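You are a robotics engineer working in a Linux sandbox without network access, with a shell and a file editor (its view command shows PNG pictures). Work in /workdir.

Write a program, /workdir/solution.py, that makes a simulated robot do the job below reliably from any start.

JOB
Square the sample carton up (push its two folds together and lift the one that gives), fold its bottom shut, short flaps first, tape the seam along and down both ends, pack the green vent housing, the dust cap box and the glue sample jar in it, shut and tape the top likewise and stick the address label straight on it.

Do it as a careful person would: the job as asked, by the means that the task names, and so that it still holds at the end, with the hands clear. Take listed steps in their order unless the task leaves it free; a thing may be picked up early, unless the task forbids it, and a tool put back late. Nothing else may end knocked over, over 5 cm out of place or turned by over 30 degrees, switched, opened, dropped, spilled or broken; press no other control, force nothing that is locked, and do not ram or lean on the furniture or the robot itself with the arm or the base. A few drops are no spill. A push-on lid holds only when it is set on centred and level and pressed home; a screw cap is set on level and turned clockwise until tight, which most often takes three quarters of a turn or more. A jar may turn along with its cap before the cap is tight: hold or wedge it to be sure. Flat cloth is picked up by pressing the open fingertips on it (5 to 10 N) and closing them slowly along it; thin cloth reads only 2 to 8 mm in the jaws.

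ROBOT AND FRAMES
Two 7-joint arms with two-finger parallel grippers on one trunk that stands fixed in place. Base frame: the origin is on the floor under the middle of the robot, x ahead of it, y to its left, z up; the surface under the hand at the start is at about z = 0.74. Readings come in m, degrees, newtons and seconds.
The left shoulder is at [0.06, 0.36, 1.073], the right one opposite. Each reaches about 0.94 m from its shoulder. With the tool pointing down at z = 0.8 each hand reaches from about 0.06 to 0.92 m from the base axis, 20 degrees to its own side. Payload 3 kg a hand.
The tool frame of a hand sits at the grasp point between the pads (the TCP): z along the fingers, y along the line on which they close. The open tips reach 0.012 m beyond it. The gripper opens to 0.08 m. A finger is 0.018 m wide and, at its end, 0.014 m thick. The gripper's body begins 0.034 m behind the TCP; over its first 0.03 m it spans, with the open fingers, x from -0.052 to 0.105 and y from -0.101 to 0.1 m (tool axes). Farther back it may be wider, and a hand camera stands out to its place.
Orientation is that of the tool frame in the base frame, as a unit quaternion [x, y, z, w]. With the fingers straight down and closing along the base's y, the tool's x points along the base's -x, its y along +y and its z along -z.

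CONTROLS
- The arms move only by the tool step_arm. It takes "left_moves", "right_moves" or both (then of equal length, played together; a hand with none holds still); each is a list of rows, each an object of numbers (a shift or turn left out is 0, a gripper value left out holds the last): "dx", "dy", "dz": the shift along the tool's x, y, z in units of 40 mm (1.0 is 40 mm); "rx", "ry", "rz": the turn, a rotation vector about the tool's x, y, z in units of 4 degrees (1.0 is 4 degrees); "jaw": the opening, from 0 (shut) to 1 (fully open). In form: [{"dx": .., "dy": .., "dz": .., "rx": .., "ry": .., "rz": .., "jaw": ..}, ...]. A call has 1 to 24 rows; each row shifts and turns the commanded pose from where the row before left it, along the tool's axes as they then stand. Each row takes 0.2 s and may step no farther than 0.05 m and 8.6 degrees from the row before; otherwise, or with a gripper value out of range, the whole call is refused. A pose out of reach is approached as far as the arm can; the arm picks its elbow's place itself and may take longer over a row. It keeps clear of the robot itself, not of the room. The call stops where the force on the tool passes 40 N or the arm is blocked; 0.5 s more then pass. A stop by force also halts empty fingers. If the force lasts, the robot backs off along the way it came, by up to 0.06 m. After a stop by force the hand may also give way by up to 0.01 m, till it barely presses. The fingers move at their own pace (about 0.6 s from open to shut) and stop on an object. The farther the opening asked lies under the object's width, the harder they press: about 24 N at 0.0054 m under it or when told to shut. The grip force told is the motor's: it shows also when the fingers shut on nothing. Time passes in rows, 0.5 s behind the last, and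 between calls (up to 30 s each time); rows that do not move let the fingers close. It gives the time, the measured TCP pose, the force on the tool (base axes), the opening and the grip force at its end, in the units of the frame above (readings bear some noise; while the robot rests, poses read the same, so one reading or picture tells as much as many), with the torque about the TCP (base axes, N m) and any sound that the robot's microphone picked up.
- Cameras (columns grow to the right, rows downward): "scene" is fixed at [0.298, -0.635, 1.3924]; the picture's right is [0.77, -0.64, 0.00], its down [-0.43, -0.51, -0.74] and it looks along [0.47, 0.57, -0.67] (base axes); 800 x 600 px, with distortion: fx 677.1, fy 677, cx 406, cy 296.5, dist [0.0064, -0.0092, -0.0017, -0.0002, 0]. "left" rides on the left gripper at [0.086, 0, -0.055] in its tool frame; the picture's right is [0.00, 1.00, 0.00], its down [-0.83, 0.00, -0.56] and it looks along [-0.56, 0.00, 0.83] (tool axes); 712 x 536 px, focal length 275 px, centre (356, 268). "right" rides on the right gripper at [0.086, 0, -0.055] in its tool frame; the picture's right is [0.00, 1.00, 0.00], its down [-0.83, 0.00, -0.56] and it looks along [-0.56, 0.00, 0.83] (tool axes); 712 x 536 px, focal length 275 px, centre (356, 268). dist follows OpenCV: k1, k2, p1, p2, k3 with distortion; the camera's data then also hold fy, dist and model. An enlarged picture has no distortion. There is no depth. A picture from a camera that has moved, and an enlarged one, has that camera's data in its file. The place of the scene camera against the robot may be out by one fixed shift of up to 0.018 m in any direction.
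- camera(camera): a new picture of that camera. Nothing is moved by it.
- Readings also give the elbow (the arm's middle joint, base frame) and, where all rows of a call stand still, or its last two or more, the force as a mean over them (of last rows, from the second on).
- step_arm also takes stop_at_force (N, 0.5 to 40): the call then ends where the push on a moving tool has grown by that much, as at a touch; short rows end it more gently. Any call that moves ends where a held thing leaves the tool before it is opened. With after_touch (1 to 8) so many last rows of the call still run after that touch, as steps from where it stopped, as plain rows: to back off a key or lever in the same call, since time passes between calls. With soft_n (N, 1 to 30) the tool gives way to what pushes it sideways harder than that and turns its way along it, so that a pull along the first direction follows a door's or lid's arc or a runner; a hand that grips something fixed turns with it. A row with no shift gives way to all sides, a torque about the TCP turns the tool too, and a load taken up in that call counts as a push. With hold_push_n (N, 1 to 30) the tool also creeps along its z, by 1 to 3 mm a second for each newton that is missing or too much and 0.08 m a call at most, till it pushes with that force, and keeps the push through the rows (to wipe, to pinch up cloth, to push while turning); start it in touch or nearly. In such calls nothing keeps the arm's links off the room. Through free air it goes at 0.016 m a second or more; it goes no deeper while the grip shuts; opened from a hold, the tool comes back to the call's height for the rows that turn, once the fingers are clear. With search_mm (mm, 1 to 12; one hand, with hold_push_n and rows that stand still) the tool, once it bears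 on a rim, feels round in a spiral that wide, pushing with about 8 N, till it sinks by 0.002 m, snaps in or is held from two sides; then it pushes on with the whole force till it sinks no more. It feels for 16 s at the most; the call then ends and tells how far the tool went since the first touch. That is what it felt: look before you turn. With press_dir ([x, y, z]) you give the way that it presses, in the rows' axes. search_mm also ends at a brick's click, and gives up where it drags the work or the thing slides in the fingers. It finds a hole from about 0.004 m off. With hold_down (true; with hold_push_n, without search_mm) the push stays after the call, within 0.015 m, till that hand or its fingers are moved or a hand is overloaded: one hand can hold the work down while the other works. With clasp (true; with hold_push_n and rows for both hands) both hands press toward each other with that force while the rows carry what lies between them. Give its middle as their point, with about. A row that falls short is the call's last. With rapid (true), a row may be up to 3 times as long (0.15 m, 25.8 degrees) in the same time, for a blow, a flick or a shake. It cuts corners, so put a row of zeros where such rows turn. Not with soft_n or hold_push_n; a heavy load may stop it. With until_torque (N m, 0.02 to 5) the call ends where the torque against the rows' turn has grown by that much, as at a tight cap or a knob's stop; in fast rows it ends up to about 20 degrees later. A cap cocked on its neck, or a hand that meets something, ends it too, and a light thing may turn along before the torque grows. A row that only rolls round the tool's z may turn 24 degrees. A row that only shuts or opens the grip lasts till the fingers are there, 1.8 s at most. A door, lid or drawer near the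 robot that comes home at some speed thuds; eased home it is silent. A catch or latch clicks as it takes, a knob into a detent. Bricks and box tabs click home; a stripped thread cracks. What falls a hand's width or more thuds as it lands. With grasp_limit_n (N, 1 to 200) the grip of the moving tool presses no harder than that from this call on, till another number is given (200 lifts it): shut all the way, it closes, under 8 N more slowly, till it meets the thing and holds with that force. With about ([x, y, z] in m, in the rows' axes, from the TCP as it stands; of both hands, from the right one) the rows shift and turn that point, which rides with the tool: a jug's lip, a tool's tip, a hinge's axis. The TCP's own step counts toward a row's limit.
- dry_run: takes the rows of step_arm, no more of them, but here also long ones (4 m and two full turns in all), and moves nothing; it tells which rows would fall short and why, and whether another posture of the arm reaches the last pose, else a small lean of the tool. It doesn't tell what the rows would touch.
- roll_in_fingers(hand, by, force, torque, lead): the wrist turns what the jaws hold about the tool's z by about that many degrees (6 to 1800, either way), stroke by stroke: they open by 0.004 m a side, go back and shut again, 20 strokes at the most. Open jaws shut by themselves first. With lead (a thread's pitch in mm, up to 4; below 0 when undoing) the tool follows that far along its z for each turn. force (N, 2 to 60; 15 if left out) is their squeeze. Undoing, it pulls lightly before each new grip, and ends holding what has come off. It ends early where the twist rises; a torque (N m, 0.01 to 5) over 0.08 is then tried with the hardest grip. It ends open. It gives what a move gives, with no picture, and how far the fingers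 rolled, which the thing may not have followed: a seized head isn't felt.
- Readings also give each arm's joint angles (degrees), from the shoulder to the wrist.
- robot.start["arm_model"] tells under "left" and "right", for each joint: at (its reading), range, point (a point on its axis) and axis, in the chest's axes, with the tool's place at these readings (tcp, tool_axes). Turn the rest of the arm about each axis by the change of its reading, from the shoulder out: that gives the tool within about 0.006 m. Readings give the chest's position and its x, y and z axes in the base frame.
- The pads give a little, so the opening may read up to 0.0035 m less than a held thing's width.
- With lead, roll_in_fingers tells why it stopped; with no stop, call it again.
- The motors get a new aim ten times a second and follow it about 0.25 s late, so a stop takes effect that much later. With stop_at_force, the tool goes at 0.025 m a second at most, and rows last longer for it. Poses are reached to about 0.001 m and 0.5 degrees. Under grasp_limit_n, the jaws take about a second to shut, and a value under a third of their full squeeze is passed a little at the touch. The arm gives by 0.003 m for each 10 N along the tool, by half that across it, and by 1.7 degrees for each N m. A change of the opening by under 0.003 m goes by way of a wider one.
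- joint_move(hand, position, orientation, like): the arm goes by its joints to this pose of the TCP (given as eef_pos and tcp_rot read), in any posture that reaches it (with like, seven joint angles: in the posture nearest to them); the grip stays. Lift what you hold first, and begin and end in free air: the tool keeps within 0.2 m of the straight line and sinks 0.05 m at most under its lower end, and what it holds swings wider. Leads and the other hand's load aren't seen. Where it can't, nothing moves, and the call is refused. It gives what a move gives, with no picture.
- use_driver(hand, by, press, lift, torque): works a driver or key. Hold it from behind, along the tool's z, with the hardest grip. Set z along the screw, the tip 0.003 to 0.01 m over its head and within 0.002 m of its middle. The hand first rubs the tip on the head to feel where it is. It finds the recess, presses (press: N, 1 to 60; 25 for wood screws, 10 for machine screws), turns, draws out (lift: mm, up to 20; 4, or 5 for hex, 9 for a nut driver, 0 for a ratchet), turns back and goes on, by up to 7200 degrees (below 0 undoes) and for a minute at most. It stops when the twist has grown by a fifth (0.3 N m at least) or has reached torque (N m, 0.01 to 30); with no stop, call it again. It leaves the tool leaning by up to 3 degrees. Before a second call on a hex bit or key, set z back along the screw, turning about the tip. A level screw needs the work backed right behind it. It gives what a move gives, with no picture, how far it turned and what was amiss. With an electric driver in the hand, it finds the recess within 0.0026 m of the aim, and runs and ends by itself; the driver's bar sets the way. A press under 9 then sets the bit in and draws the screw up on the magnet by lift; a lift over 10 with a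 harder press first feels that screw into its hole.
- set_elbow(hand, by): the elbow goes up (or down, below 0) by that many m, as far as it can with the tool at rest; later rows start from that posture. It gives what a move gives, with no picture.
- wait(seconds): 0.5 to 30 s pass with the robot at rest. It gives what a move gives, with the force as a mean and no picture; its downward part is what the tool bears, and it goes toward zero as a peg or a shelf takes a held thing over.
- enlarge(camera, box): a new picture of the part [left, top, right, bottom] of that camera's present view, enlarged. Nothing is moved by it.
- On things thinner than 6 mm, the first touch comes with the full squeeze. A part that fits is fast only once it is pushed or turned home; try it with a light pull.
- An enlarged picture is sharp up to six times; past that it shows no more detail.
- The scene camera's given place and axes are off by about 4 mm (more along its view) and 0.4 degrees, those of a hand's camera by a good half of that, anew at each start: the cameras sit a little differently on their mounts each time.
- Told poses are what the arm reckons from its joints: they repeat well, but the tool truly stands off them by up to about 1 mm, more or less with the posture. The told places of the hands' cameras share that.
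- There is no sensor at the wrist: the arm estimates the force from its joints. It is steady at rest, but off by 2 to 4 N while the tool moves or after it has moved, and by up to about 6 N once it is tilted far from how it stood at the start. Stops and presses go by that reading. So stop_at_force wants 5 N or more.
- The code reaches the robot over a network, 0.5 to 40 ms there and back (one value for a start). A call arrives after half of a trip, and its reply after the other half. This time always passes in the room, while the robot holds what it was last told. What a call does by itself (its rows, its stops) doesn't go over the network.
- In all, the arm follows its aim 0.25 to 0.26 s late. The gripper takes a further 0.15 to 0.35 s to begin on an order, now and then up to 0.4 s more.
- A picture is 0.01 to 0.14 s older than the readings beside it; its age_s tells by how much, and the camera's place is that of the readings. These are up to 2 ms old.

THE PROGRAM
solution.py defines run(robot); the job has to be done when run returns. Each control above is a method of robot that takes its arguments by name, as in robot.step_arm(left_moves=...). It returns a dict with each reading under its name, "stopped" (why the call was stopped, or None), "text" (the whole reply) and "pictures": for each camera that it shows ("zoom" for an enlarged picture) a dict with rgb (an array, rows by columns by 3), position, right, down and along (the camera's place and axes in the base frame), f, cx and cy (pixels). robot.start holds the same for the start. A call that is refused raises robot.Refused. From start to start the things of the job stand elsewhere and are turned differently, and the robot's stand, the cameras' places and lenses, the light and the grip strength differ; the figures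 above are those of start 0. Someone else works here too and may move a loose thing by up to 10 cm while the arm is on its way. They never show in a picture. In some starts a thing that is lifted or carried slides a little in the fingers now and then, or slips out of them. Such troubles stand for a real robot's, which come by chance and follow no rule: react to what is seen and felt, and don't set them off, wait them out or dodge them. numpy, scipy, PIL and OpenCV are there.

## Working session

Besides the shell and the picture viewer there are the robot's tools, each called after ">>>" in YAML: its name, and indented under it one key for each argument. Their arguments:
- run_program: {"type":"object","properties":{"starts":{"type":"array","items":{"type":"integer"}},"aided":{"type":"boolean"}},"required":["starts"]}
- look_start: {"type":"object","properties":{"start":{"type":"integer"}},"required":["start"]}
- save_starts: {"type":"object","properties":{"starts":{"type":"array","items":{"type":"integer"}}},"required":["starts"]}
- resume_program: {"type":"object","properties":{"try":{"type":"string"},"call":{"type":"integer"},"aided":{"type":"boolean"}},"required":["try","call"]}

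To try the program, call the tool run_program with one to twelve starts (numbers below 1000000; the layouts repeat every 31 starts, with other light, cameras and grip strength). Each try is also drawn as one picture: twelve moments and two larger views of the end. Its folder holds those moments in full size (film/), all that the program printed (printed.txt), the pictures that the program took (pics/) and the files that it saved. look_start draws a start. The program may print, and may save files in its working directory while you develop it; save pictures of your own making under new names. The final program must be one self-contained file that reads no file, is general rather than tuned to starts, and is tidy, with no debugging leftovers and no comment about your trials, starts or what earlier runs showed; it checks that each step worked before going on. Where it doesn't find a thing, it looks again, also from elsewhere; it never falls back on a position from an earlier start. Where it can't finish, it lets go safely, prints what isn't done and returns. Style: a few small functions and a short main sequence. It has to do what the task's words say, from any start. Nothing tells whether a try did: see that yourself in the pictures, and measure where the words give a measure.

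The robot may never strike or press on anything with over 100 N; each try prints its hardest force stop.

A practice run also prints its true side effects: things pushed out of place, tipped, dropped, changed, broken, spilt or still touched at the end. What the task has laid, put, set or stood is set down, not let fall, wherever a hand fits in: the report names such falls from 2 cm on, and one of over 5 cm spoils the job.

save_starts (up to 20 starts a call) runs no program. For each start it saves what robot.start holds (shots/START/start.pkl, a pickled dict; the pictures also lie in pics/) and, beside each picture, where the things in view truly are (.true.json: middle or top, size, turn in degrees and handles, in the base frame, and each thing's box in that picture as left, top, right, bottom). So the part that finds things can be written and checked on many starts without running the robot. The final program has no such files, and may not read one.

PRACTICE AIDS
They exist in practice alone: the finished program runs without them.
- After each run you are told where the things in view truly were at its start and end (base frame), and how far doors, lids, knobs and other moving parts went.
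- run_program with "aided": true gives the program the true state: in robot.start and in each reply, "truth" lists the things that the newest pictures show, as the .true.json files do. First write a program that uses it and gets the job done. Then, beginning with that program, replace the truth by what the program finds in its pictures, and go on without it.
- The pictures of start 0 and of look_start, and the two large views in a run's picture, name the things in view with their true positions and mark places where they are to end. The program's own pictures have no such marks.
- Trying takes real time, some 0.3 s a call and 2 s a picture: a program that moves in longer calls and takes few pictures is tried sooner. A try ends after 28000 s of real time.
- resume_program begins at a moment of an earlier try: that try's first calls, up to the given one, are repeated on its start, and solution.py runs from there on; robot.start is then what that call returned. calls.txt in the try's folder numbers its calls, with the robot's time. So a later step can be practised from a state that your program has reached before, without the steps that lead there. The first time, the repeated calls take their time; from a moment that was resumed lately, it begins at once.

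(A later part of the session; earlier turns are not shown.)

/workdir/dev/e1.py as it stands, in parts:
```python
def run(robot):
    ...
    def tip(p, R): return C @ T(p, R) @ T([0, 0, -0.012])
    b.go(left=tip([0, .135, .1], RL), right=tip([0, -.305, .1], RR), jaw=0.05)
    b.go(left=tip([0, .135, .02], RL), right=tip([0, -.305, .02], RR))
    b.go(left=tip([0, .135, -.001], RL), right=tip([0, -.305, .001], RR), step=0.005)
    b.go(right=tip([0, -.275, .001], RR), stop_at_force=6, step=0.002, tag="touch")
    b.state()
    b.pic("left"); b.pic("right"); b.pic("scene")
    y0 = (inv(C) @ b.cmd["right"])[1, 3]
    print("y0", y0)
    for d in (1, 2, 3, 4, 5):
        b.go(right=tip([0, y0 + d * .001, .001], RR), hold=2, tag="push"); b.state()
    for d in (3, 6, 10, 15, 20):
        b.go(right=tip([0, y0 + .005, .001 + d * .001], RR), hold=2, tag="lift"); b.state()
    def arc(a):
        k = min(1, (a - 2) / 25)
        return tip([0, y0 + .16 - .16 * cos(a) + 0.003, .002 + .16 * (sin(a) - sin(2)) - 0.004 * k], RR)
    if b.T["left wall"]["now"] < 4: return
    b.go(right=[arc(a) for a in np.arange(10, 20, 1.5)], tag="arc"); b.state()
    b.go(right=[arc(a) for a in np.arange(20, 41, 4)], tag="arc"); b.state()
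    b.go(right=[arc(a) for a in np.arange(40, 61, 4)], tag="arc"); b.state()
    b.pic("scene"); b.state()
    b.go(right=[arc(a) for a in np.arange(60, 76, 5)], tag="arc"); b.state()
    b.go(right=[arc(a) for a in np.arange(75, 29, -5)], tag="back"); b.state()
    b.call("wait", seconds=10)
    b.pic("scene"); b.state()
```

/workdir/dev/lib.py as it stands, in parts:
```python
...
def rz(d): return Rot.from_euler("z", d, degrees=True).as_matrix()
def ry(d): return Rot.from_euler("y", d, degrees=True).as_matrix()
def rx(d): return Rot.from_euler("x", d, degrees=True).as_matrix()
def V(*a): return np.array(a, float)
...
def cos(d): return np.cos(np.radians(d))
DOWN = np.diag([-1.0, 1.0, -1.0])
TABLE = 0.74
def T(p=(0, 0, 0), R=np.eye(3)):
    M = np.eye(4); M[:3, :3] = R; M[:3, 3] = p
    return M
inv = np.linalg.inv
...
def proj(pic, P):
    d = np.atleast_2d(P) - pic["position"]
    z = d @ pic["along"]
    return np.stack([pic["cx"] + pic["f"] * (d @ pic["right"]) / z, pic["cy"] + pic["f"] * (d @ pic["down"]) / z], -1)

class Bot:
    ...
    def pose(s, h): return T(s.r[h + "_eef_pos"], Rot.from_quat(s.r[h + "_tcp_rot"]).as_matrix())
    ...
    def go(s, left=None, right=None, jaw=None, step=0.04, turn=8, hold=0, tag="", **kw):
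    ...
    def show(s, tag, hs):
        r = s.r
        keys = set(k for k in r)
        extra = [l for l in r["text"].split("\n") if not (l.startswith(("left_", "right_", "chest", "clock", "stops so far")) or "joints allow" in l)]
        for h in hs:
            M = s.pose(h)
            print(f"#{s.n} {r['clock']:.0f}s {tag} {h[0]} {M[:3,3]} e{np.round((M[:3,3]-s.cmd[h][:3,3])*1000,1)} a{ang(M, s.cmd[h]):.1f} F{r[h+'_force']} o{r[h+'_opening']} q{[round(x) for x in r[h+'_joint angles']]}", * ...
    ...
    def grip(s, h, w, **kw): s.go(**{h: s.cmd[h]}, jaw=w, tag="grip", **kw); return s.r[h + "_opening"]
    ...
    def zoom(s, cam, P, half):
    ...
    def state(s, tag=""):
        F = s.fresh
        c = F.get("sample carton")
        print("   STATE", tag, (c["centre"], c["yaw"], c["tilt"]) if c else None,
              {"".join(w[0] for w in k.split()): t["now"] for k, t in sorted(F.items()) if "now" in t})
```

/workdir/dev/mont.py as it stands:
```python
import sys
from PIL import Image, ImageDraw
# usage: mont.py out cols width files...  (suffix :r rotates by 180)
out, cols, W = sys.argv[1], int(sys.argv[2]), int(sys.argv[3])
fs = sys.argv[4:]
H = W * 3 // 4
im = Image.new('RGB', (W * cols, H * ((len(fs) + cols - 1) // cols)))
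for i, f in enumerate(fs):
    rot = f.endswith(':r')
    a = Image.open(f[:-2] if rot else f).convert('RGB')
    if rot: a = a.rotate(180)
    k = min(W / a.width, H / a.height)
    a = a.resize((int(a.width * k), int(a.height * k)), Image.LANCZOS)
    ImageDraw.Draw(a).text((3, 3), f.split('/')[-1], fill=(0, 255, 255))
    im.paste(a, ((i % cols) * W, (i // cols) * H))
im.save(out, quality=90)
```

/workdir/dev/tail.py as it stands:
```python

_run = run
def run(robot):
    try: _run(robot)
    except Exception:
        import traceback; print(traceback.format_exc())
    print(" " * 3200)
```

```bash
cd /workdir; D=$(ls -d runs/* | tail -1); cat $D/printed.txt | cut -c1-250 | tr -d "'"
```

```text
#1 3s  l [ 0.7139 -0.0355  0.853 ] e[-0.5 -0.5  1. ] a0.4 F[-0.2, 0.5, 0.6] o0.05 q[20, 56, 18, 66, -16, 60, -53]
#1 3s  r [ 0.707  -0.4748  0.8529] e[0.3 0.2 0.9] a0.4 F[1.3, 0.8, 0.5] o0.05 q[-12, 35, 3, 102, -2, 43, -98]
#2 4s  l [ 0.7145 -0.0355  0.7725] e[ 0.1 -0.5  0.5] a0.2 F[-0.8, 0.9, -0.3] o0.05 q[21, 64, 16, 63, -18, 54, -52]
#2 4s  r [ 0.7073 -0.4751  0.7727] e[ 0.6 -0.1  0.7] a0.3 F[2.3, 1.2, -1.2] o0.05 q[-12, 44, 2, 100, -3, 36, -97]
#3 6s  l [ 0.7143 -0.0349  0.7523] e[-0.1  0.1  1.3] a0.2 F[-0.4, -0.7, 1.4] o0.05 q[21, 67, 16, 62, -18, 53, -53]
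#3 6s  r [ 0.7067 -0.4747  0.7541] e[0.  0.3 1.1] a0.3 F[2.5, 0.1, -1.8] o0.05 q[-12, 46, 2, 100, -4, 34, -97]
#4 9s touch r [ 0.7073 -0.4505  0.7534] e[ 0.1 -5.5  0.4] a0.3 F[1.3, 1.3, -0.1] o0.05 q[-10, 46, 3, 100, -4, 34, -95] stopped in row 15 (right hand): the force on the tool changed by as much as was asked; the commanded pose now lies on the rows lin
   STATE  ([0.711, -0.162, 0.742], -91.0, 0) {bbf: 0.0, btf: 0.0, bw: 178.0, ftf: 0.0, lbf: 0.0, ltf: 0.0, lw: 2.0, rbf: -0.0, rtf: -0.0, rw: 2.0}
y0 -0.2805393048016229
#8 10s push r [ 0.7076 -0.4505  0.7534] e[ 0.5 -1.   0.4] a0.2 F[2.2, -2.3, -0.7] o0.05 q[-11, 46, 3, 100, -4, 34, -95]
   STATE  ([0.711, -0.162, 0.742], -91.0, 0) {bbf: 0.0, btf: 0.0, bw: 178.0, fbf: 0.0, ftf: 0.0, lbf: 0.0, ltf: 0.0, lw: 2.0, rbf: -0.0, rtf: -0.0, rw: 2.0}
#9 12s push r [ 0.7072 -0.4502  0.7534] e[ 0.1 -1.7  0.4] a0.2 F[1.9, -2.4, -1.3] o0.05 q[-11, 46, 3, 101, -4, 34, -95]
   STATE  ([0.711, -0.162, 0.742], -91.0, 0) {bbf: 0.0, btf: 0.0, bw: 178.0, fbf: 0.0, ftf: 0.0, lbf: 0.0, ltf: 0.0, lw: 2.0, rbf: -0.0, rtf: -0.0, rw: 2.0}
#10 13s push r [ 0.7071 -0.4496  0.7535] e[-0.1 -2.1  0.5] a0.2 F[1.3, -3.0, -2.0] o0.05 q[-11, 46, 3, 101, -4, 34, -95]
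   STATE  ([0.711, -0.161, 0.742], -91.0, 0) {bbf: 0.0, btf: 0.0, bw: 178.0, fbf: 0.0, ftf: -0.0, lbf: 0.0, ltf: 0.0, lw: 2.0, rbf: -0.0, rtf: -0.0, rw: 2.0}
#11 14s push r [ 0.7071 -0.4493  0.7535] e[-0.1 -2.8  0.5] a0.2 F[1.1, -4.8, -1.4] o0.05 q[-11, 46, 3, 101, -4, 34, -95]
   STATE  ([0.711, -0.161, 0.742], -91.0, 0) {bbf: 0.0, btf: 0.0, bw: 178.0, fbf: 0.0, ftf: -0.0, lbf: 0.0, ltf: 0.0, lw: 2.0, rbf: -0.0, rtf: -0.0, rw: 2.0}
#12 15s push r [ 0.7067 -0.4485  0.7533] e[-0.5 -3.   0.3] a0.2 F[2.4, -5.3, -2.0] o0.05 q[-11, 46, 3, 101, -4, 34, -94]
   STATE  ([0.711, -0.16, 0.742], -91.0, 0) {bbf: 0.0, btf: 0.0, bw: 178.0, fbf: 0.0, ftf: -0.0, lbf: 0.0, ltf: 0.0, lw: 2.0, rbf: -0.0, rtf: -0.0, rw: 2.0}
#13 16s lift r [ 0.7065 -0.4484  0.7562] e[-0.7 -2.9  0.2] a0.2 F[2.5, -6.9, -1.4] o0.05 q[-11, 45, 3, 101, -4, 34, -94]
   STATE  ([0.711, -0.16, 0.743], -91.0, 0) {bbf: 0.0, btf: 0.0, bw: 178.0, fbf: 0.0, ftf: -0.0, lbf: 0.0, ltf: 0.0, lw: 2.0, rbf: -0.0, rtf: -0.0, rw: 2.0}
#14 17s lift r [ 0.707  -0.4482  0.759 ] e[-0.2 -2.7  0. ] a0.2 F[0.6, -6.9, -1.3] o0.05 q[-11, 45, 3, 101, -4, 34, -94]
   STATE  ([0.711, -0.16, 0.744], -91.0, 1) {bbf: 0.0, btf: 0.0, bw: 178.0, fbf: 0.0, ftf: -0.0, lbf: 0.0, ltf: 0.0, lw: 2.0, rbf: -0.0, rtf: -0.0, rw: 2.0}
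#15 18s lift r [ 0.7069 -0.4482  0.7628] e[-0.3 -2.7 -0.2] a0.2 F[0.4, -5.2, -2.8] o0.05 q[-11, 45, 3, 101, -4, 34, -94]
   STATE  ([0.711, -0.16, 0.745], -91.0, 1) {bbf: 0.0, btf: 0.0, bw: 178.0, fbf: 0.0, ftf: -0.0, lbf: 0.0, ltf: 0.0, lw: 2.0, rbf: -0.0, rtf: -0.0, rw: 2.0}
#16 19s lift r [ 0.707  -0.4481  0.7682] e[-0.2 -2.6  0.2] a0.2 F[2.1, -6.8, -2.4] o0.05 q[-11, 44, 3, 101, -4, 35, -94]
   STATE  ([0.711, -0.16, 0.747], -91.0, 2) {bbf: 0.0, btf: 0.0, bw: 178.0, fbf: 0.0, ftf: -0.0, lbf: 0.0, ltf: 0.0, lw: 2.0, rbf: -0.0, rtf: -0.0, rw: 2.0}
#17 20s lift r [ 0.7065 -0.4479  0.7726] e[-0.7 -2.4 -0.4] a0.2 F[1.5, -6.1, 1.2] o0.05 q[-11, 43, 3, 102, -4, 35, -94]
   STATE  ([0.711, -0.16, 0.748], -91.0, 3) {bbf: 0.0, btf: 0.0, bw: 178.0, fbf: 0.0, ftf: -0.0, lbf: 0.0, ltf: 0.0, lw: 2.0, rbf: -0.0, rtf: -0.0, rw: 2.0}
                                                                                                                                                                                                                                                          
```

```bash
cd /workdir; python3 - <<'EOF'
s=open('dev/lib.py').read()
s=s.replace('''        print("   STATE", tag, (c["centre"], c["yaw"], c["tilt"]) if c else None,
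              {"".join(w[0] for w in k.split()): t["now"] for k, t in sorted(F.items()) if "now" in t})''','''        g = lambda n: f"{F[n]['now']:.1f}" if n in F else "?"
        print("   ST", tag, (c["centre"], c["yaw"], c["tilt"]) if c else None, "wall", g("left wall") if "left wall" in F else g("right wall"),
              *[e + "(l,r,f,b) " + " ".join(g(f"{w} {e} flap") for w in ("left", "right", "front", "back")) for e in ("bottom", "top")])''')
s=s.replace('''        extra = [l for l''','''        extra = [l[:110] for l''')
open('dev/lib.py','w').write(s)
s=open('dev/e1.py').read()
a=s.index('    for d in (1, 2, 3'); e=s.index('    def arc')
s=s[:a]+'''    b.go(right=tip([0, y0 + .005, .001], RR), tag="push")
    b.go(right=tip([0, y0 + .005, .008], RR), tag="lift")
    for d in (8, 11, 14, 17, 20, 23, 26):
        b.go(right=tip([0, y0 + d * .001, .008], RR), hold=2, tag="push"); b.state()
        if b.T["left wall"]["now"] > 2.5: break
    for e in (12, 16, 20, 25, 30):
        b.go(right=tip([0, y0 + d * .001, e * .001], RR), hold=2, tag="lift"); b.state()
'''+s[e:]
s=s.replace("y0 + .16 - .16 * cos(a) + 0.003","y0 + max(d * .001, .16 - .16 * cos(a) + 0.003)").replace("np.arange(10, 20, 1.5)","np.arange(13, 20, 1.5)")
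open('dev/e1.py','w').write(s)
EOF
cat > mk <<'EOF'
#!/bin/bash
cd /workdir; cat dev/lib.py "$@" dev/tail.py > solution.py; python3 -m py_compile solution.py
EOF
cat > pr <<'EOF'
#!/bin/bash
cd /workdir; D=$(ls -d runs/* | tail -1); echo $D; cut -c1-${1:-230} $D/printed.txt | tr -d "'" | grep -v '^ *$' | tr -s ' '
EOF
chmod +x mk pr; ./mk dev/e1.py
```

```text
(no output)
```

>>> run_program:
  starts: [21]
  aided: true

```text
start 21: the program ran to its end; ended at 41 s after 27 calls; force stops 0; side effects: lab carton right is still touched; lab carton left is still touched; picture: runs/007_start21/film.png
truly, at the start (base frame, m): sample carton middle [0.712, -0.17, 0.742], turned -91.0 degrees; green vent housing middle [0.704, 0.125, 0.755], turned 65.0 degrees; sample carton inside top [0.667, -0.169, 0.823], turned -91.0 degrees; dust cap box middle [0.864, 0.215, 0.758], turned -101.0 degrees; glue sample jar middle [0.586, 0.027, 0.762], turned 15.0 degrees; address label middle [0.883, 0.08, 0.815], turned -88.0 degrees; sample carton back bottom flap middle [0.617, -0.328, 0.751], turned to 0.0 degrees (shut 90.0, open 0.0); sample carton right bottom flap middle [0.62, -0.368, 0.745], turned to -0.0 degrees (shut 90.0, open 0.0); sample carton front bottom flap middle [0.62, -0.168, 0.742], turned to 0.0 degrees (shut 90.0, open 0.0); sample carton left bottom flap middle [0.625, -0.128, 0.748], turned to 0.0 degrees (shut 90.0, open 0.0); sample carton back wall middle [0.708, -0.33, 0.751], turned to 178.0 degrees (shut 90.0, open 0.0); sample carton right wall middle [0.707, -0.37, 0.745], turned to 2.0 degrees (shut 90.0, open 0.0); sample carton left wall middle [0.712, -0.13, 0.748], turned to 2.0 degrees (shut 90.0, open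 0.0); sample carton back top flap middle [0.799, -0.332, 0.751], turned to 0.0 degrees (shut 90.0, open 0.0); sample carton right top flap middle [0.795, -0.372, 0.745], turned to -0.0 degrees (shut 90.0, open 0.0); sample carton front top flap middle [0.803, -0.172, 0.742], turned to 0.0 degrees (shut 90.0, open 0.0)
truly, at the end (base frame, m): sample carton middle [0.712, -0.163, 0.742], turned -91.0 degrees; sample carton inside top [0.668, -0.162, 0.823], turned -91.0 degrees; dust cap box middle [0.864, 0.215, 0.758], turned -101.0 degrees; glue sample jar middle [0.586, 0.027, 0.762], turned 15.0 degrees; address label middle [0.883, 0.08, 0.815], turned -88.0 degrees; sample carton left wall middle [0.713, -0.109, 0.789], turned to 33.3 degrees (shut 90.0, open 0.0); sample carton right wall middle [0.709, -0.351, 0.786], turned to 33.3 degrees (shut 90.0, open 0.0); sample carton left bottom flap middle [0.626, -0.107, 0.789], turned to 0.0 degrees (shut 90.0, open 0.0); sample carton left top flap middle [0.801, -0.111, 0.789], turned to 0.0 degrees (shut 90.0, open 0.0); sample carton right bottom flap middle [0.621, -0.349, 0.786], turned to -0.0 degrees (shut 90.0, open 0.0); sample carton right top flap middle [0.796, -0.353, 0.786], turned to -0.0 degrees (shut 90.0, open 0.0); sample carton back wall middle [0.71, -0.297, 0.833], turned to 146.7 degrees (shut 90.0, open 0.0); sample carton front bottom flap middle [0.621, -0.162, 0.742], turned to 0.2 degrees (shut 90.0, open 0.0); sample carton front top flap middle [0.804, -0.165, 0.742], turned to 0.1 degrees (shut 90.0, open 0.0); sample carton back bottom flap middle [0.618, -0.295, 0.833], turned to 0.0 degrees (shut 90.0, open 0.0); sample carton back top flap middle [0.801, -0.299, 0.833],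 turned to 0.0 degrees (shut 90.0, open 0.0)
truly, parts that move: sample carton back bottom flap turns from 90 (shut) to 0 (open) degrees: 0 at the start, 0 to 0 on the way, 0 at the end; sample carton right bottom flap turns from 90 (shut) to 0 (open) degrees: -0 at the start, -0 to -0 on the way, -0 at the end; sample carton front bottom flap turns from 90 (shut) to 0 (open) degrees: 0 at the start, 0 to 0.2 on the way, 0.2 at the end; sample carton left bottom flap turns from 90 (shut) to 0 (open) degrees: 0 at the start, 0 to 0 on the way, 0 at the end; sample carton back wall turns from 90 (shut) to 0 (open) degrees: 178 at the start, 102.3 to 178 on the way, 146.7 at the end; sample carton right wall turns from 90 (shut) to 0 (open) degrees: 2 at the start, 2 to 77.8 on the way, 33.3 at the end; sample carton left wall turns from 90 (shut) to 0 (open) degrees: 2 at the start, 2 to 77.8 on the way, 33.3 at the end; sample carton back top flap turns from 90 (shut) to 0 (open) degrees: 0 at the start, 0 to 0 on the way, 0 at the end
```

```bash
cd /workdir; ./pr | tail -n +10
```

```text
y0 -0.2805393048016229
#8 10s push r [ 0.7071 -0.4489 0.7534] e[-0.1 -3.4 0.4] a0.2 F[2.3, -6.0, -1.5] o0.05 q[-11, 46, 3, 101, -4, 34, -95]
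#9 11s lift r [ 0.7067 -0.4484 0.7602] e[-0.5 -2.9 0.2] a0.2 F[0.0, -5.7, -1.7] o0.05 q[-11, 45, 3, 101, -4, 34, -94]
#10 12s push r [ 0.7069 -0.4474 0.76 ] e[-0.3 -4.9 0. ] a0.2 F[0.4, -7.5, -1.0] o0.05 q[-11, 45, 3, 101, -4, 34, -94]
 ST ([0.711, -0.159, 0.744], -91.0, 1) wall 2.0 bottom(l,r,f,b) 0.0 -0.0 0.0 0.0 top(l,r,f,b) 0.0 -0.0 0.0 0.0
#11 13s push r [ 0.7071 -0.4461 0.7598] e[-0.2 -6.6 -0.2] a0.2 F[-0.4, -11.2, -1.9] o0.05 q[-10, 45, 3, 101, -4, 34, -94]
 ST ([0.712, -0.158, 0.744], -91.0, 1) wall 2.0 bottom(l,r,f,b) 0.0 -0.0 0.0 0.0 top(l,r,f,b) 0.0 -0.0 -0.0 0.0
#12 14s push r [ 0.7071 -0.445 0.7598] e[-0.2 -8.5 -0.2] a0.3 F[0.3, -15.6, -0.6] o0.05 q[-10, 45, 3, 101, -4, 34, -94]
 ST ([0.712, -0.157, 0.744], -91.0, 1) wall 2.0 bottom(l,r,f,b) 0.0 -0.0 0.0 0.0 top(l,r,f,b) 0.0 -0.0 -0.0 0.0
#13 15s push r [ 0.707 -0.4434 0.7601] e[-0.4 -9.9 0.1] a0.3 F[2.9, -16.2, -1.6] o0.05 q[-10, 45, 3, 101, -4, 34, -94]
 ST ([0.712, -0.155, 0.744], -91.0, 1) wall 2.0 bottom(l,r,f,b) 0.0 -0.0 0.0 0.0 top(l,r,f,b) 0.0 -0.0 -0.0 0.0
#14 16s push r [ 0.7066 -0.4421 0.7609] e[ -0.9 -11.6 0.9] a0.5 F[2.0, -20.3, -1.6] o0.05 q[-10, 45, 3, 101, -4, 34, -93]
 ST ([0.712, -0.154, 0.742], -91.0, 0) wall 4.7 bottom(l,r,f,b) 0.0 -0.0 0.1 0.0 top(l,r,f,b) 0.0 -0.0 -0.0 0.0
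#15 17s lift r [ 0.7065 -0.4417 0.7651] e[ -1. -11.2 1.1] a0.5 F[0.7, -19.6, -0.2] o0.05 q[-10, 44, 3, 102, -4, 34, -93]
 ST ([0.712, -0.154, 0.742], -91.0, 0) wall 6.1 bottom(l,r,f,b) 0.0 -0.0 0.1 0.0 top(l,r,f,b) 0.0 -0.0 -0.0 0.0
#16 18s lift r [ 0.7067 -0.4411 0.7687] e[ -0.8 -10.6 0.7] a0.5 F[0.4, -17.5, -0.6] o0.05 q[-10, 44, 3, 102, -4, 35, -93]
 ST ([0.712, -0.154, 0.742], -91.0, 0) wall 7.5 bottom(l,r,f,b) 0.0 -0.0 0.1 0.0 top(l,r,f,b) 0.0 -0.0 -0.0 0.0
#17 20s lift r [ 0.7063 -0.4408 0.7728] e[ -1.2 -10.3 0.8] a0.5 F[1.1, -17.2, 0.8] o0.05 q[-10, 43, 3, 102, -4, 35, -93]
 ST ([0.712, -0.154, 0.742], -91.0, 0) wall 9.0 bottom(l,r,f,b) 0.0 -0.0 0.1 0.0 top(l,r,f,b) 0.0 -0.0 -0.0 0.0
#18 21s lift r [ 0.7068 -0.44 0.778 ] e[-0.7 -9.5 1. ] a0.5 F[1.8, -16.1, 2.4] o0.05 q[-10, 42, 3, 102, -4, 35, -93]
 ST ([0.712, -0.154, 0.742], -91.0, 0) wall 10.9 bottom(l,r,f,b) 0.0 -0.0 0.1 0.0 top(l,r,f,b) 0.0 -0.0 -0.0 0.0
#19 22s lift r [ 0.7068 -0.4394 0.7832] e[-0.7 -8.9 1.2] a0.4 F[1.0, -14.0, 0.1] o0.05 q[-10, 42, 3, 102, -4, 36, -93]
 ST ([0.712, -0.154, 0.742], -91.0, 0) wall 12.7 bottom(l,r,f,b) 0.0 -0.0 0.1 0.0 top(l,r,f,b) 0.0 -0.0 -0.0 0.0
#20 23s arc r [ 0.7069 -0.4372 0.7985] e[-0.6 -6.7 0.7] a0.4 F[2.9, -11.4, 1.1] o0.05 q[-10, 40, 4, 103, -4, 37, -93]
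 ST ([0.712, -0.156, 0.742], -91.0, 0) wall 18.3 bottom(l,r,f,b) 0.0 -0.0 0.1 0.0 top(l,r,f,b) 0.0 -0.0 -0.0 0.0
#21 25s arc r [ 0.7078 -0.4145 0.8496] e[-0. -4.4 2.3] a0.4 F[1.5, -8.5, 3.5] o0.05 q[-9, 34, 4, 105, -4, 41, -91]
 ST ([0.712, -0.16, 0.742], -91.0, 0) wall 39.3 bottom(l,r,f,b) 0.0 -0.0 0.2 0.0 top(l,r,f,b) 0.0 -0.0 -0.0 0.0
#22 27s arc r [ 0.7084 -0.3773 0.8853] e[-0.2 -9.8 2.3] a0.6 F[2.4, -16.9, 5.0] o0.05 q[-6, 30, 5, 105, -4, 45, -88]
 ST ([0.712, -0.162, 0.742], -91.0, 0) wall 58.2 bottom(l,r,f,b) 0.0 -0.0 0.2 0.0 top(l,r,f,b) 0.0 -0.0 0.1 0.0
 ST ([0.712, -0.162, 0.742], -91.0, 0) wall 58.2 bottom(l,r,f,b) 0.0 -0.0 0.2 0.0 top(l,r,f,b) 0.0 -0.0 0.1 0.0
#24 28s arc r [ 0.7101 -0.3404 0.9066] e[ 0.9 -11.5 7.6] a1.2 F[0.2, -19.0, 12.2] o0.05 q[-4, 28, 6, 104, -4, 47, -84]
 ST ([0.716, -0.175, 0.742], -92.0, 0) wall 77.8 bottom(l,r,f,b) 0.0 -0.0 0.2 0.0 top(l,r,f,b) 0.0 -0.0 0.1 0.0
#25 31s back r [ 0.7068 -0.4273 0.8245] e[-0.7 -1.2 0.1] a0.5 F[0.3, -2.0, -0.1] o0.05 q[-10, 37, 5, 104, -4, 39, -93]
 ST ([0.712, -0.163, 0.742], -91.0, 0) wall 33.3 bottom(l,r,f,b) 0.0 -0.0 0.2 0.0 top(l,r,f,b) 0.0 -0.0 0.1 0.0
 ST ([0.712, -0.163, 0.742], -91.0, 0) wall 33.3 bottom(l,r,f,b) 0.0 -0.0 0.2 0.0 top(l,r,f,b) 0.0 -0.0 0.1 0.0
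```

```bash
cd /workdir
cat > dev/off.py <<'EOF'
import json, numpy as np, cv2, sys
exec(open('/workdir/dev/lib.py').read())
def load(path):
    p = {k: (np.array(v) if isinstance(v, list) else v) for k, v in json.load(open(path[:-4] + '.json')).items()}
    p['rgb'] = cv2.imread(path)[:, :, ::-1].copy()
    return p
def ortho(pic, M, x0, x1, y0, y1, res):
    xs = np.arange(x0, x1, res); ys = np.arange(y1, y0, -res)
    X, Y = np.meshgrid(xs, ys)
    P = np.stack([X, Y, 0 * X], -1).reshape(-1, 3) @ M[:3, :3].T + M[:3, 3]
    uv = proj(pic, P).reshape(*X.shape, 2).astype(np.float32) - .5
    return cv2.remap(pic['rgb'], uv[..., 0], uv[..., 1], cv2.INTER_LINEAR)
def grid(im, x0, x1, y0, y1, res, g):
    for x in np.arange(np.ceil(x0 / g) * g, x1, g):
        u = int(round((x - x0) / res)); cv2.putText(im, f'{x*1000:.0f}', (u - 10, 12), 0, .35, (0, 255, 255))
        for y in np.arange(np.ceil(y0 / g) * g, y1, g):
            v = int(round((y1 - y) / res)); cv2.circle(im, (u, v), 1, (0, 255, 255), -1); cv2.putText(im, f'{y*1000:.0f}', (0, v + 3), 0, .35, (0, 255, 255))
    return im
def save(p, im): cv2.imwrite(p, np.ascontiguousarray(im[:, :, ::-1]))
def ray(pic, u, v):
    d = pic['along'] + pic['right'] * (u - pic['cx']) / pic['f'] + pic['down'] * (v - pic['cy']) / pic['f']
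    return d / np.linalg.norm(d)
def tri(obs):
    A = np.zeros((3, 3)); b = np.zeros(3)
    for pic, u, v in obs:
        d = ray(pic, u, v); Q = np.eye(3) - np.outer(d, d); A += Q; b += Q @ pic['position']
    return np.linalg.solve(A, b)
EOF
python3 - <<'EOF'
exec(open('/workdir/dev/off.py').read())
a=load('runs/004_start4/pics/014_zoom.png'); c=load('runs/004_start4/pics/027_zoom.png')
G=T([.754,-.616,.769],rz(10))
def px(p,x,y):
    H,W=p['rgb'].shape[:2]; k=min(520/W,390/H); return p,W-x/k,H-y/k
for n,o in dict(roller=[(221,89),(698-520,577-390)],tip=[(248,162),(826-520,562-390)],root=[(288,138),(805-520,517-390)],tipb=[(264,292),(862-520,606-390)]).items():
    P=tri([px(a,*o[0]),px(c,*o[1])]); print(n,(inv(G)@np.r_[P,1])[:3])
p=load('runs/003_start4/pics/010_zoom.png'); q=load('runs/003_start4/pics/009_right.png')
B=(-.17,.17,-.08,.08,.0004)
save('v/m.jpg',np.vstack([grid(ortho(pp,G@T([0,0,z]),*B),*B,.02) for pp,z in ((q,.024),(p,.016))]))
EOF
```

```text
roller [ 0.1375 -0.0453  0.0327]
tip [ 0.1271 -0.0214  0.0314]
root [ 0.1192 -0.0307  0.0309]
tipb [ 0.127  -0.0226 -0.0165]
```

View /workdir/v/m.jpg

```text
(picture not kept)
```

```bash
cd /workdir
cat > dev/e2.py <<'EOF'

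ROLLER = V(.1405, -.0495, 0)
def gun_at(p, phi, yaw=0):
    # travel along -X (turned by yaw); phi: forward lean
    R0 = np.column_stack([V(0, 0, -1), V(1, 0, 0), V(0, -1, 0)])
    return T(p, rz(yaw) @ ry(-phi) @ R0) @ T(-ROLLER)

def run(robot):
    b = Bot(robot)
    c = b.T["sample carton"]
    C = T([c["centre"][0], c["centre"][1], TABLE], rz(c["yaw"] + 90))
    def tip(p, R): return C @ T(p, R) @ T([0, 0, -0.012])
    RL = rx(-20) @ rz(-90) @ DOWN
    b.go(right=T([.7, -.6, .95], DOWN), left=tip([0, .02, .06], RL), jaw=0.08)
    b.pic("right")
    g = b.T.get("red tape gun", dict(centre=[0.828, -0.596, 0.769], yaw=21))
    G = T(g["centre"], rz(g["yaw"]))
    H = T([-.04, -.017, 0], DOWN)
    def gs(): print("   GUN", b.fresh.get("red tape gun"), "expect", (b.pose("right") @ inv(H))[:3, 3], "M", b.r["right_moment"], [k for k in b.fresh if "tape" in k])
    b.go(right=T([0, 0, .06]) @ G @ H, jaw=.06)
    b.go(right=G @ H, step=.02, hold=2)
    b.grip("right", 0); print(b.r["right_gripper_force"]); b.pic("right"); gs()
    b.go(right=T([0, 0, .05]) @ G @ H, step=.01, hold=3); b.pic("scene"); gs()
    b.go(right=T([0, 0, .2]) @ G @ H)
    b.go(right=gun_at([.76, -.33, .85], 20) @ H, turn=6); b.pic("left"); gs()
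    b.go(left=tip([0, .02, .012], RL), step=.02)
    b.go(left=tip([0, .02, -.002], RL), step=.004, hold=2)
    b.go(right=gun_at([.76, -.33, .775], 20) @ H, step=.02, hold=2); b.pic("left"); gs()
    for z in (.765, .762, .759):
        b.go(right=gun_at([.76, -.33, z], 20) @ H, step=.003, hold=2); gs()
    b.zoom("left", [.74, -.33, .77], .08)
    for x in (.74, .70, .66):
        b.go(right=gun_at([x, -.33, .759], 20) @ H, step=.005, hold=2); gs()
        b.zoom("left", [x + .02, -.33, .77], .09)
    b.pic("scene")
    for phi in (0, -15, -25, -35):
        b.go(right=[gun_at([x, -.33, .760], a) @ H for a in np.linspace(phi + 10, phi, 4)], step=.01, hold=2); gs()
        b.zoom("left", [x + .02, -.33, .77], .09)
    b.go(right=gun_at([x - .02, -.33, .79], phi) @ H, step=.005, hold=2); gs()
    b.zoom("left", [x + .02, -.33, .77], .09)
    b.pic("scene")
EOF
./mk dev/e2.py
```

```text
(no output)
```

>>> run_program:
  starts: [21]
  aided: true

```text
start 21: the program ran to its end; ended at 36 s after 37 calls; force stops 0; side effects: lab carton left is still touched; lab carton left bottom is still touched; lab carton left top is still touched; lab gun is still touched; picture: runs/008_start21/film.png
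truly, at the start (base frame, m): sample carton middle [0.712, -0.17, 0.742], turned -91.0 degrees; green vent housing middle [0.704, 0.125, 0.755], turned 65.0 degrees; sample carton inside top [0.667, -0.169, 0.823], turned -91.0 degrees; dust cap box middle [0.864, 0.215, 0.758], turned -101.0 degrees; glue sample jar middle [0.586, 0.027, 0.762], turned 15.0 degrees; address label middle [0.883, 0.08, 0.815], turned -88.0 degrees; sample carton back bottom flap middle [0.617, -0.328, 0.751], turned to 0.0 degrees (shut 90.0, open 0.0); sample carton right bottom flap middle [0.62, -0.368, 0.745], turned to -0.0 degrees (shut 90.0, open 0.0); sample carton front bottom flap middle [0.62, -0.168, 0.742], turned to 0.0 degrees (shut 90.0, open 0.0); sample carton left bottom flap middle [0.625, -0.128, 0.748], turned to 0.0 degrees (shut 90.0, open 0.0); sample carton back wall middle [0.708, -0.33, 0.751], turned to 178.0 degrees (shut 90.0, open 0.0); sample carton right wall middle [0.707, -0.37, 0.745], turned to 2.0 degrees (shut 90.0, open 0.0); sample carton left wall middle [0.712, -0.13, 0.748], turned to 2.0 degrees (shut 90.0, open 0.0); sample carton back top flap middle [0.799, -0.332, 0.751], turned to 0.0 degrees (shut 90.0, open 0.0); sample carton right top flap middle [0.795, -0.372, 0.745], turned to -0.0 degrees (shut 90.0, open 0.0); sample carton front top flap middle [0.803, -0.172, 0.742], turned to 0.0 degrees (shut 90.0, open 0.0)
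truly, at the end (base frame, m): green vent housing middle [0.704, 0.125, 0.755], turned 65.0 degrees; sample carton inside top [0.67, -0.17, 0.823], turned -91.0 degrees; glue sample jar middle [0.586, 0.027, 0.762], turned 15.0 degrees; address label middle [0.883, 0.08, 0.815], turned -88.0 degrees; sample carton left wall middle [0.715, -0.131, 0.748], turned to 2.0 degrees (shut 90.0, open 0.0); red tape gun middle [0.833, -0.522, 0.974], turned -29.0 degrees; sample carton left top flap middle [0.802, -0.133, 0.748], turned to 0.0 degrees (shut 90.0, open 0.0); sample carton left bottom flap middle [0.628, -0.129, 0.748], turned to 0.0 degrees (shut 90.0, open 0.0); sample carton front top flap middle [0.805, -0.173, 0.742], turned to 0.1 degrees (shut 90.0, open 0.0); sample carton front bottom flap middle [0.623, -0.169, 0.742], turned to 0.1 degrees (shut 90.0, open 0.0); sample carton back wall middle [0.71, -0.331, 0.751], turned to 178.0 degrees (shut 90.0, open 0.0); sample carton back top flap middle [0.802, -0.333, 0.751], turned to 0.0 degrees (shut 90.0, open 0.0); sample carton back bottom flap middle [0.619, -0.329, 0.751], turned to 0.0 degrees (shut 90.0, open 0.0); sample carton right wall middle [0.709, -0.371, 0.745], turned to 2.0 degrees (shut 90.0, open 0.0); sample carton right top flap middle [0.797, -0.373, 0.745], turned to -0.0 degrees (shut 90.0, open 0.0); sample carton right bottom flap middle [0.622, -0.369, 0.745], turned to -0.0 degrees (shut 90.0, open 0.0)
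truly, parts that move: sample carton back bottom flap turns from 90 (shut) to 0 (open) degrees: 0 at the start, 0 to 0 on the way, 0 at the end; sample carton right bottom flap turns from 90 (shut) to 0 (open) degrees: -0 at the start, -0 to -0 on the way, -0 at the end; sample carton front bottom flap turns from 90 (shut) to 0 (open) degrees: 0 at the start, 0 to 0.1 on the way, 0.1 at the end; sample carton left bottom flap turns from 90 (shut) to 0 (open) degrees: 0 at the start, 0 to 0 on the way, 0 at the end; sample carton back wall turns from 90 (shut) to 0 (open) degrees: 178 at the start, 178 to 178 on the way, 178 at the end; sample carton right wall turns from 90 (shut) to 0 (open) degrees: 2 at the start, 2 to 2 on the way, 2 at the end; sample carton left wall turns from 90 (shut) to 0 (open) degrees: 2 at the start, 2 to 2 on the way, 2 at the end; sample carton back top flap turns from 90 (shut) to 0 (open) degrees: 0 at the start, 0 to 0 on the way, 0 at the end
```

```bash
cd /workdir; ./pr 280; D=$(ls -d runs/* | tail -1); python3 dev/mont.py v/m.jpg 4 400 $(ls $D/pics/*.png | tail -n +4 | sed -E 's/(left|right|zoom).png/\1.png:r/')
```

```text
runs/008_start21
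#1 3s l [ 0.7121 -0.1455 0.8111] e[-0.3 0.4 -0.2] a0.4 F[-0.3, 1.1, 1.1] o0.0799 q[22, 72, 26, 50, -8, 51, -58]
#1 3s r [ 0.7001 -0.5989 0.9506] e[0.1 1.1 0.6] a0.2 F[1.6, 1.0, 1.0] o0.0799 q[-14, 31, -8, 94, 5, 56, -24]
#3 4s r [ 0.7967 -0.6255 0.8291] e[-0. 0.7 0.1] a0.2 F[1.2, -0.8, -0.4] o0.0599 q[-18, 62, -3, 56, 3, 62, -42]
#4 6s r [ 0.797 -0.6255 0.769 ] e[0.3 0.7 0. ] a0.1 F[1.5, -1.1, -0.6] o0.0599 q[-18, 70, -3, 52, 3, 59, -42]
#5 7s grip r [ 0.797 -0.6255 0.7689] e[ 0.3 0.7 -0.1] a0.1 F[2.4, -0.4, -0.5] o0.022 q[-18, 70, -3, 52, 3, 59, -42]
27.1
 GUN {name: red tape gun, centre: [0.828, -0.596, 0.769], size: [0.307, 0.125, 0.058], yaw: 21.0, tilt: 0, foot_top_z: [0.74, 0.798], handles: [[0.746, -0.645, 0.769]]} expect [ 0.8283 -0.5953 0.7688] M [-0.03, 0.03, -0.14] [red tape gun]
#7 10s r [ 0.7959 -0.626 0.8185] e[-0.8 0.2 -0.5] a0.1 F[2.1, 0.2, -4.5] o0.022 q[-18, 63, -3, 56, 3, 60, -42]
 GUN {name: red tape gun, centre: [0.827, -0.596, 0.819], size: [0.307, 0.125, 0.058], yaw: 21.0, tilt: 0, foot_top_z: [0.789, 0.848], handles: [[0.746, -0.646, 0.819]]} expect [ 0.8271 -0.5957 0.8186] M [-0.27, 0.34, -0.1] [red tape gun]
#9 11s r [ 0.7962 -0.6259 0.968 ] e[-0.5 0.3 -1. ] a0.1 F[1.6, 0.9, -4.3] o0.022 q[-18, 53, -3, 52, 2, 75, -42]
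#10 13s r [ 0.7885 -0.5962 0.9743] e[ 59.7 -266.2 -56.4] a108.7 F[-0.6, -0.1, -5.5] o0.022 q[-18, 68, -3, 23, 7, 97, -33] right hand out of reach, approached as far as the arm can: row 3 (row 3: the arm is stretched; short by 0.013 
 GUN {name: red tape gun, centre: [0.823, -0.57, 0.973], size: [0.307, 0.125, 0.058], yaw: 14.0, tilt: 10, foot_top_z: [0.922, 1.024], handles: [[0.736, -0.61, 0.979]]} expect [ 0.8232 -0.57 0.9735] M [-0.18, 0.17, -0.12] [red tape gun]
#12 14s l [ 0.713 -0.1458 0.765 ] e[0.6 0.1 1.7] a0.2 F[-0.7, 2.5, 5.5] o0.0799 q[24, 78, 25, 44, -8, 50, -59]
#13 16s l [ 0.7147 -0.1466 0.7646] e[ 2.3 -0.7 15.3] a0.4 F[-6.4, 3.4, 24.5] o0.0799 q[24, 80, 25, 42, -8, 50, -59]
#14 18s r [ 0.788 -0.5959 0.9744] e[ 59.2 -265.9 18.7] a108.8 F[1.0, -0.2, -5.6] o0.022 q[-19, 69, -3, 20, 7, 99, -33] right hand out of reach, approached as far as the arm can: row 1 (row 1: the arm is stretched; short by 0.019 
 GUN {name: red tape gun, centre: [0.822, -0.57, 0.974], size: [0.307, 0.125, 0.058], yaw: 14.0, tilt: 10, foot_top_z: [0.923, 1.024], handles: [[0.736, -0.61, 0.979]]} expect [ 0.8227 -0.5697 0.9737] M [-0.11, 0.32, -0.09] [red tape gun]
#16 18s r [ 0.788 -0.5959 0.9744] e[ 59.2 -265.9 28.7] a108.8 F[1.0, -0.1, -6.1] o0.022 q[-19, 69, -3, 20, 7, 99, -33] right hand out of reach, approached as far as the arm can: row 1 (row 1: the arm is stretched; short by 0.003 
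 GUN {name: red tape gun, centre: [0.822, -0.57, 0.974], size: [0.307, 0.125, 0.058], yaw: 14.0, tilt: 10, foot_top_z: [0.923, 1.024], handles: [[0.736, -0.61, 0.979]]} expect [ 0.8227 -0.5697 0.9737] M [-0.12, 0.31, -0.09] [red tape gun]
#17 21s r [ 0.7889 -0.5947 0.9727] e[ 60.1 -264.7 30. ] a108.8 F[1.7, 0.1, -2.4] o0.022 q[-18, 63, -3, 32, 7, 93, -34]
 GUN {name: red tape gun, centre: [0.823, -0.568, 0.972], size: [0.307, 0.125, 0.058], yaw: 14.0, tilt: 10, foot_top_z: [0.921, 1.023], handles: [[0.737, -0.608, 0.978]]} expect [ 0.8236 -0.5685 0.972 ] M [-0.12, 0.33, -0.08] [red tape gun]
#18 21s r [ 0.7888 -0.5947 0.9727] e[ 60. -264.7 33. ] a108.8 F[1.4, 0.4, -3.2] o0.022 q[-18, 63, -3, 32, 7, 93, -34] right hand out of reach, approached as far as the arm can: row 1 (row 1: the arm is stretched; short by 0.004 
 GUN {name: red tape gun, centre: [0.823, -0.569, 0.972], size: [0.307, 0.125, 0.058], yaw: 14.0, tilt: 10, foot_top_z: [0.921, 1.023], handles: [[0.737, -0.608, 0.978]]} expect [ 0.8235 -0.5685 0.972 ] M [-0.15, 0.31, -0.08] [red tape gun]
#20 23s r [ 0.7868 -0.6064 0.9717] e[ 78. -276.4 32. ] a109.0 F[0.8, -1.0, -3.8] o0.022 q[-19, 67, -3, 25, 7, 96, -34] right hand out of reach, approached as far as the arm can: row 4 (row 4: the arm is stretched; short by 0.005 
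 GUN {name: red tape gun, centre: [0.821, -0.58, 0.971], size: [0.307, 0.125, 0.058], yaw: 14.0, tilt: 9, foot_top_z: [0.921, 1.021], handles: [[0.735, -0.62, 0.976]]} expect [ 0.8215 -0.5802 0.9711] M [-0.04, 0.33, 0.02] [red tape gun]
#22 24s r [ 0.784 -0.6145 0.97 ] e[ 115.2 -284.5 30.3] a109.0 F[0.9, 1.0, -5.2] o0.022 q[-20, 68, -3, 24, 7, 96, -35] right hand out of reach, approached as far as the arm can: row 3 (row 3: the arm is stretched; short by 0.005 
 GUN {name: red tape gun, centre: [0.818, -0.588, 0.969], size: [0.307, 0.125, 0.058], yaw: 14.0, tilt: 9, foot_top_z: [0.919, 1.02], handles: [[0.732, -0.628, 0.975]]} expect [ 0.8187 -0.5883 0.9694] M [-0.14, 0.34, -0.03] [red tape gun]
#24 25s r [ 0.7808 -0.6233 0.9688] e[ 152. -293.3 29.1] a108.9 F[1.9, 0.8, -3.2] o0.022 q[-21, 67, -2, 26, 6, 96, -36] right hand out of reach, approached as far as the arm can: row 3 (row 3: the arm is stretched; short by 0.006 
 GUN {name: red tape gun, centre: [0.815, -0.597, 0.968], size: [0.307, 0.125, 0.058], yaw: 14.0, tilt: 10, foot_top_z: [0.917, 1.019], handles: [[0.729, -0.637, 0.974]]} expect [ 0.8155 -0.5971 0.9681] M [-0.11, 0.49, -0.04] [red tape gun]
#27 28s r [ 0.7868 -0.5609 0.9759] e[ 94.3 -230.9 35.4] a109.2 F[0.8, 0.3, -5.4] o0.022 q[-18, 53, 2, 49, 3, 85, -11]
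 GUN {name: red tape gun, centre: [0.827, -0.547, 0.973], size: [0.307, 0.125, 0.058], yaw: -5.0, tilt: 10, foot_top_z: [0.918, 1.028], handles: [[0.733, -0.556, 0.983]]} expect [ 0.8281 -0.5477 0.973 ] M [-0.06, 0.14, -0.07] [red tape gun]
#29 30s r [ 0.8056 -0.5171 0.9793] e[ 67.5 -187.1 53.4] a109.2 F[0.4, -1.4, -3.4] o0.022 q[-14, 56, 1, 43, 5, 88, 7]
 GUN {name: red tape gun, centre: [0.848, -0.515, 0.975], size: [0.307, 0.125, 0.058], yaw: -20.0, tilt: 10, foot_top_z: [0.918, 1.031], handles: [[0.756, -0.499, 0.987]]} expect [ 0.8488 -0.5152 0.975 ] M [0.16, 0.18, -0.06] [red tape gun]
#31 32s r [ 0.8161 -0.4993 0.9796] e[ 50.4 -169.3 69.7] a110.9 F[1.4, 1.0, -5.1] o0.022 q[-12, 64, 0, 30, 5, 94, 16] right hand out of reach, approached as far as the arm can: row 6 (row 6: the arm is stretched; short by 0.006 
 GUN {name: red tape gun, centre: [0.859, -0.502, 0.974], size: [0.307, 0.125, 0.058], yaw: -27.0, tilt: 10, foot_top_z: [0.916, 1.032], handles: [[0.769, -0.475, 0.989]]} expect [ 0.8591 -0.5025 0.9745] M [-0.02, 0.38, 0.0] [red tape gun]
#33 34s r [ 0.8169 -0.4947 0.9796] e[ 26.7 -164.7 90.4] a116.0 F[1.1, 0.3, -4.3] o0.022 q[-12, 66, 0, 27, 5, 95, 18] right hand out of reach, approached as far as the arm can: row 3 (row 3: the arm is stretched; short by 0.007 
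 GUN {name: red tape gun, centre: [0.859, -0.499, 0.974], size: [0.307, 0.125, 0.058], yaw: -29.0, tilt: 10, foot_top_z: [0.916, 1.032], handles: [[0.77, -0.469, 0.989]]} expect [ 0.8598 -0.499 0.9744] M [0.04, 0.21, 0.05] [red tape gun]
#35 36s r [ 0.7901 -0.5177 0.9792] e[ 19.9 -187.7 60. ] a116.2 F[0.7, 0.0, -5.8] o0.022 q[-16, 50, 4, 55, 2, 82, 16]
 GUN {name: red tape gun, centre: [0.833, -0.522, 0.974], size: [0.307, 0.125, 0.058], yaw: -29.0, tilt: 10, foot_top_z: [0.917, 1.031], handles: [[0.743, -0.492, 0.988]]} expect [ 0.833 -0.522 0.9741] M [0.15, 0.39, -0.06] [red tape gun]
```

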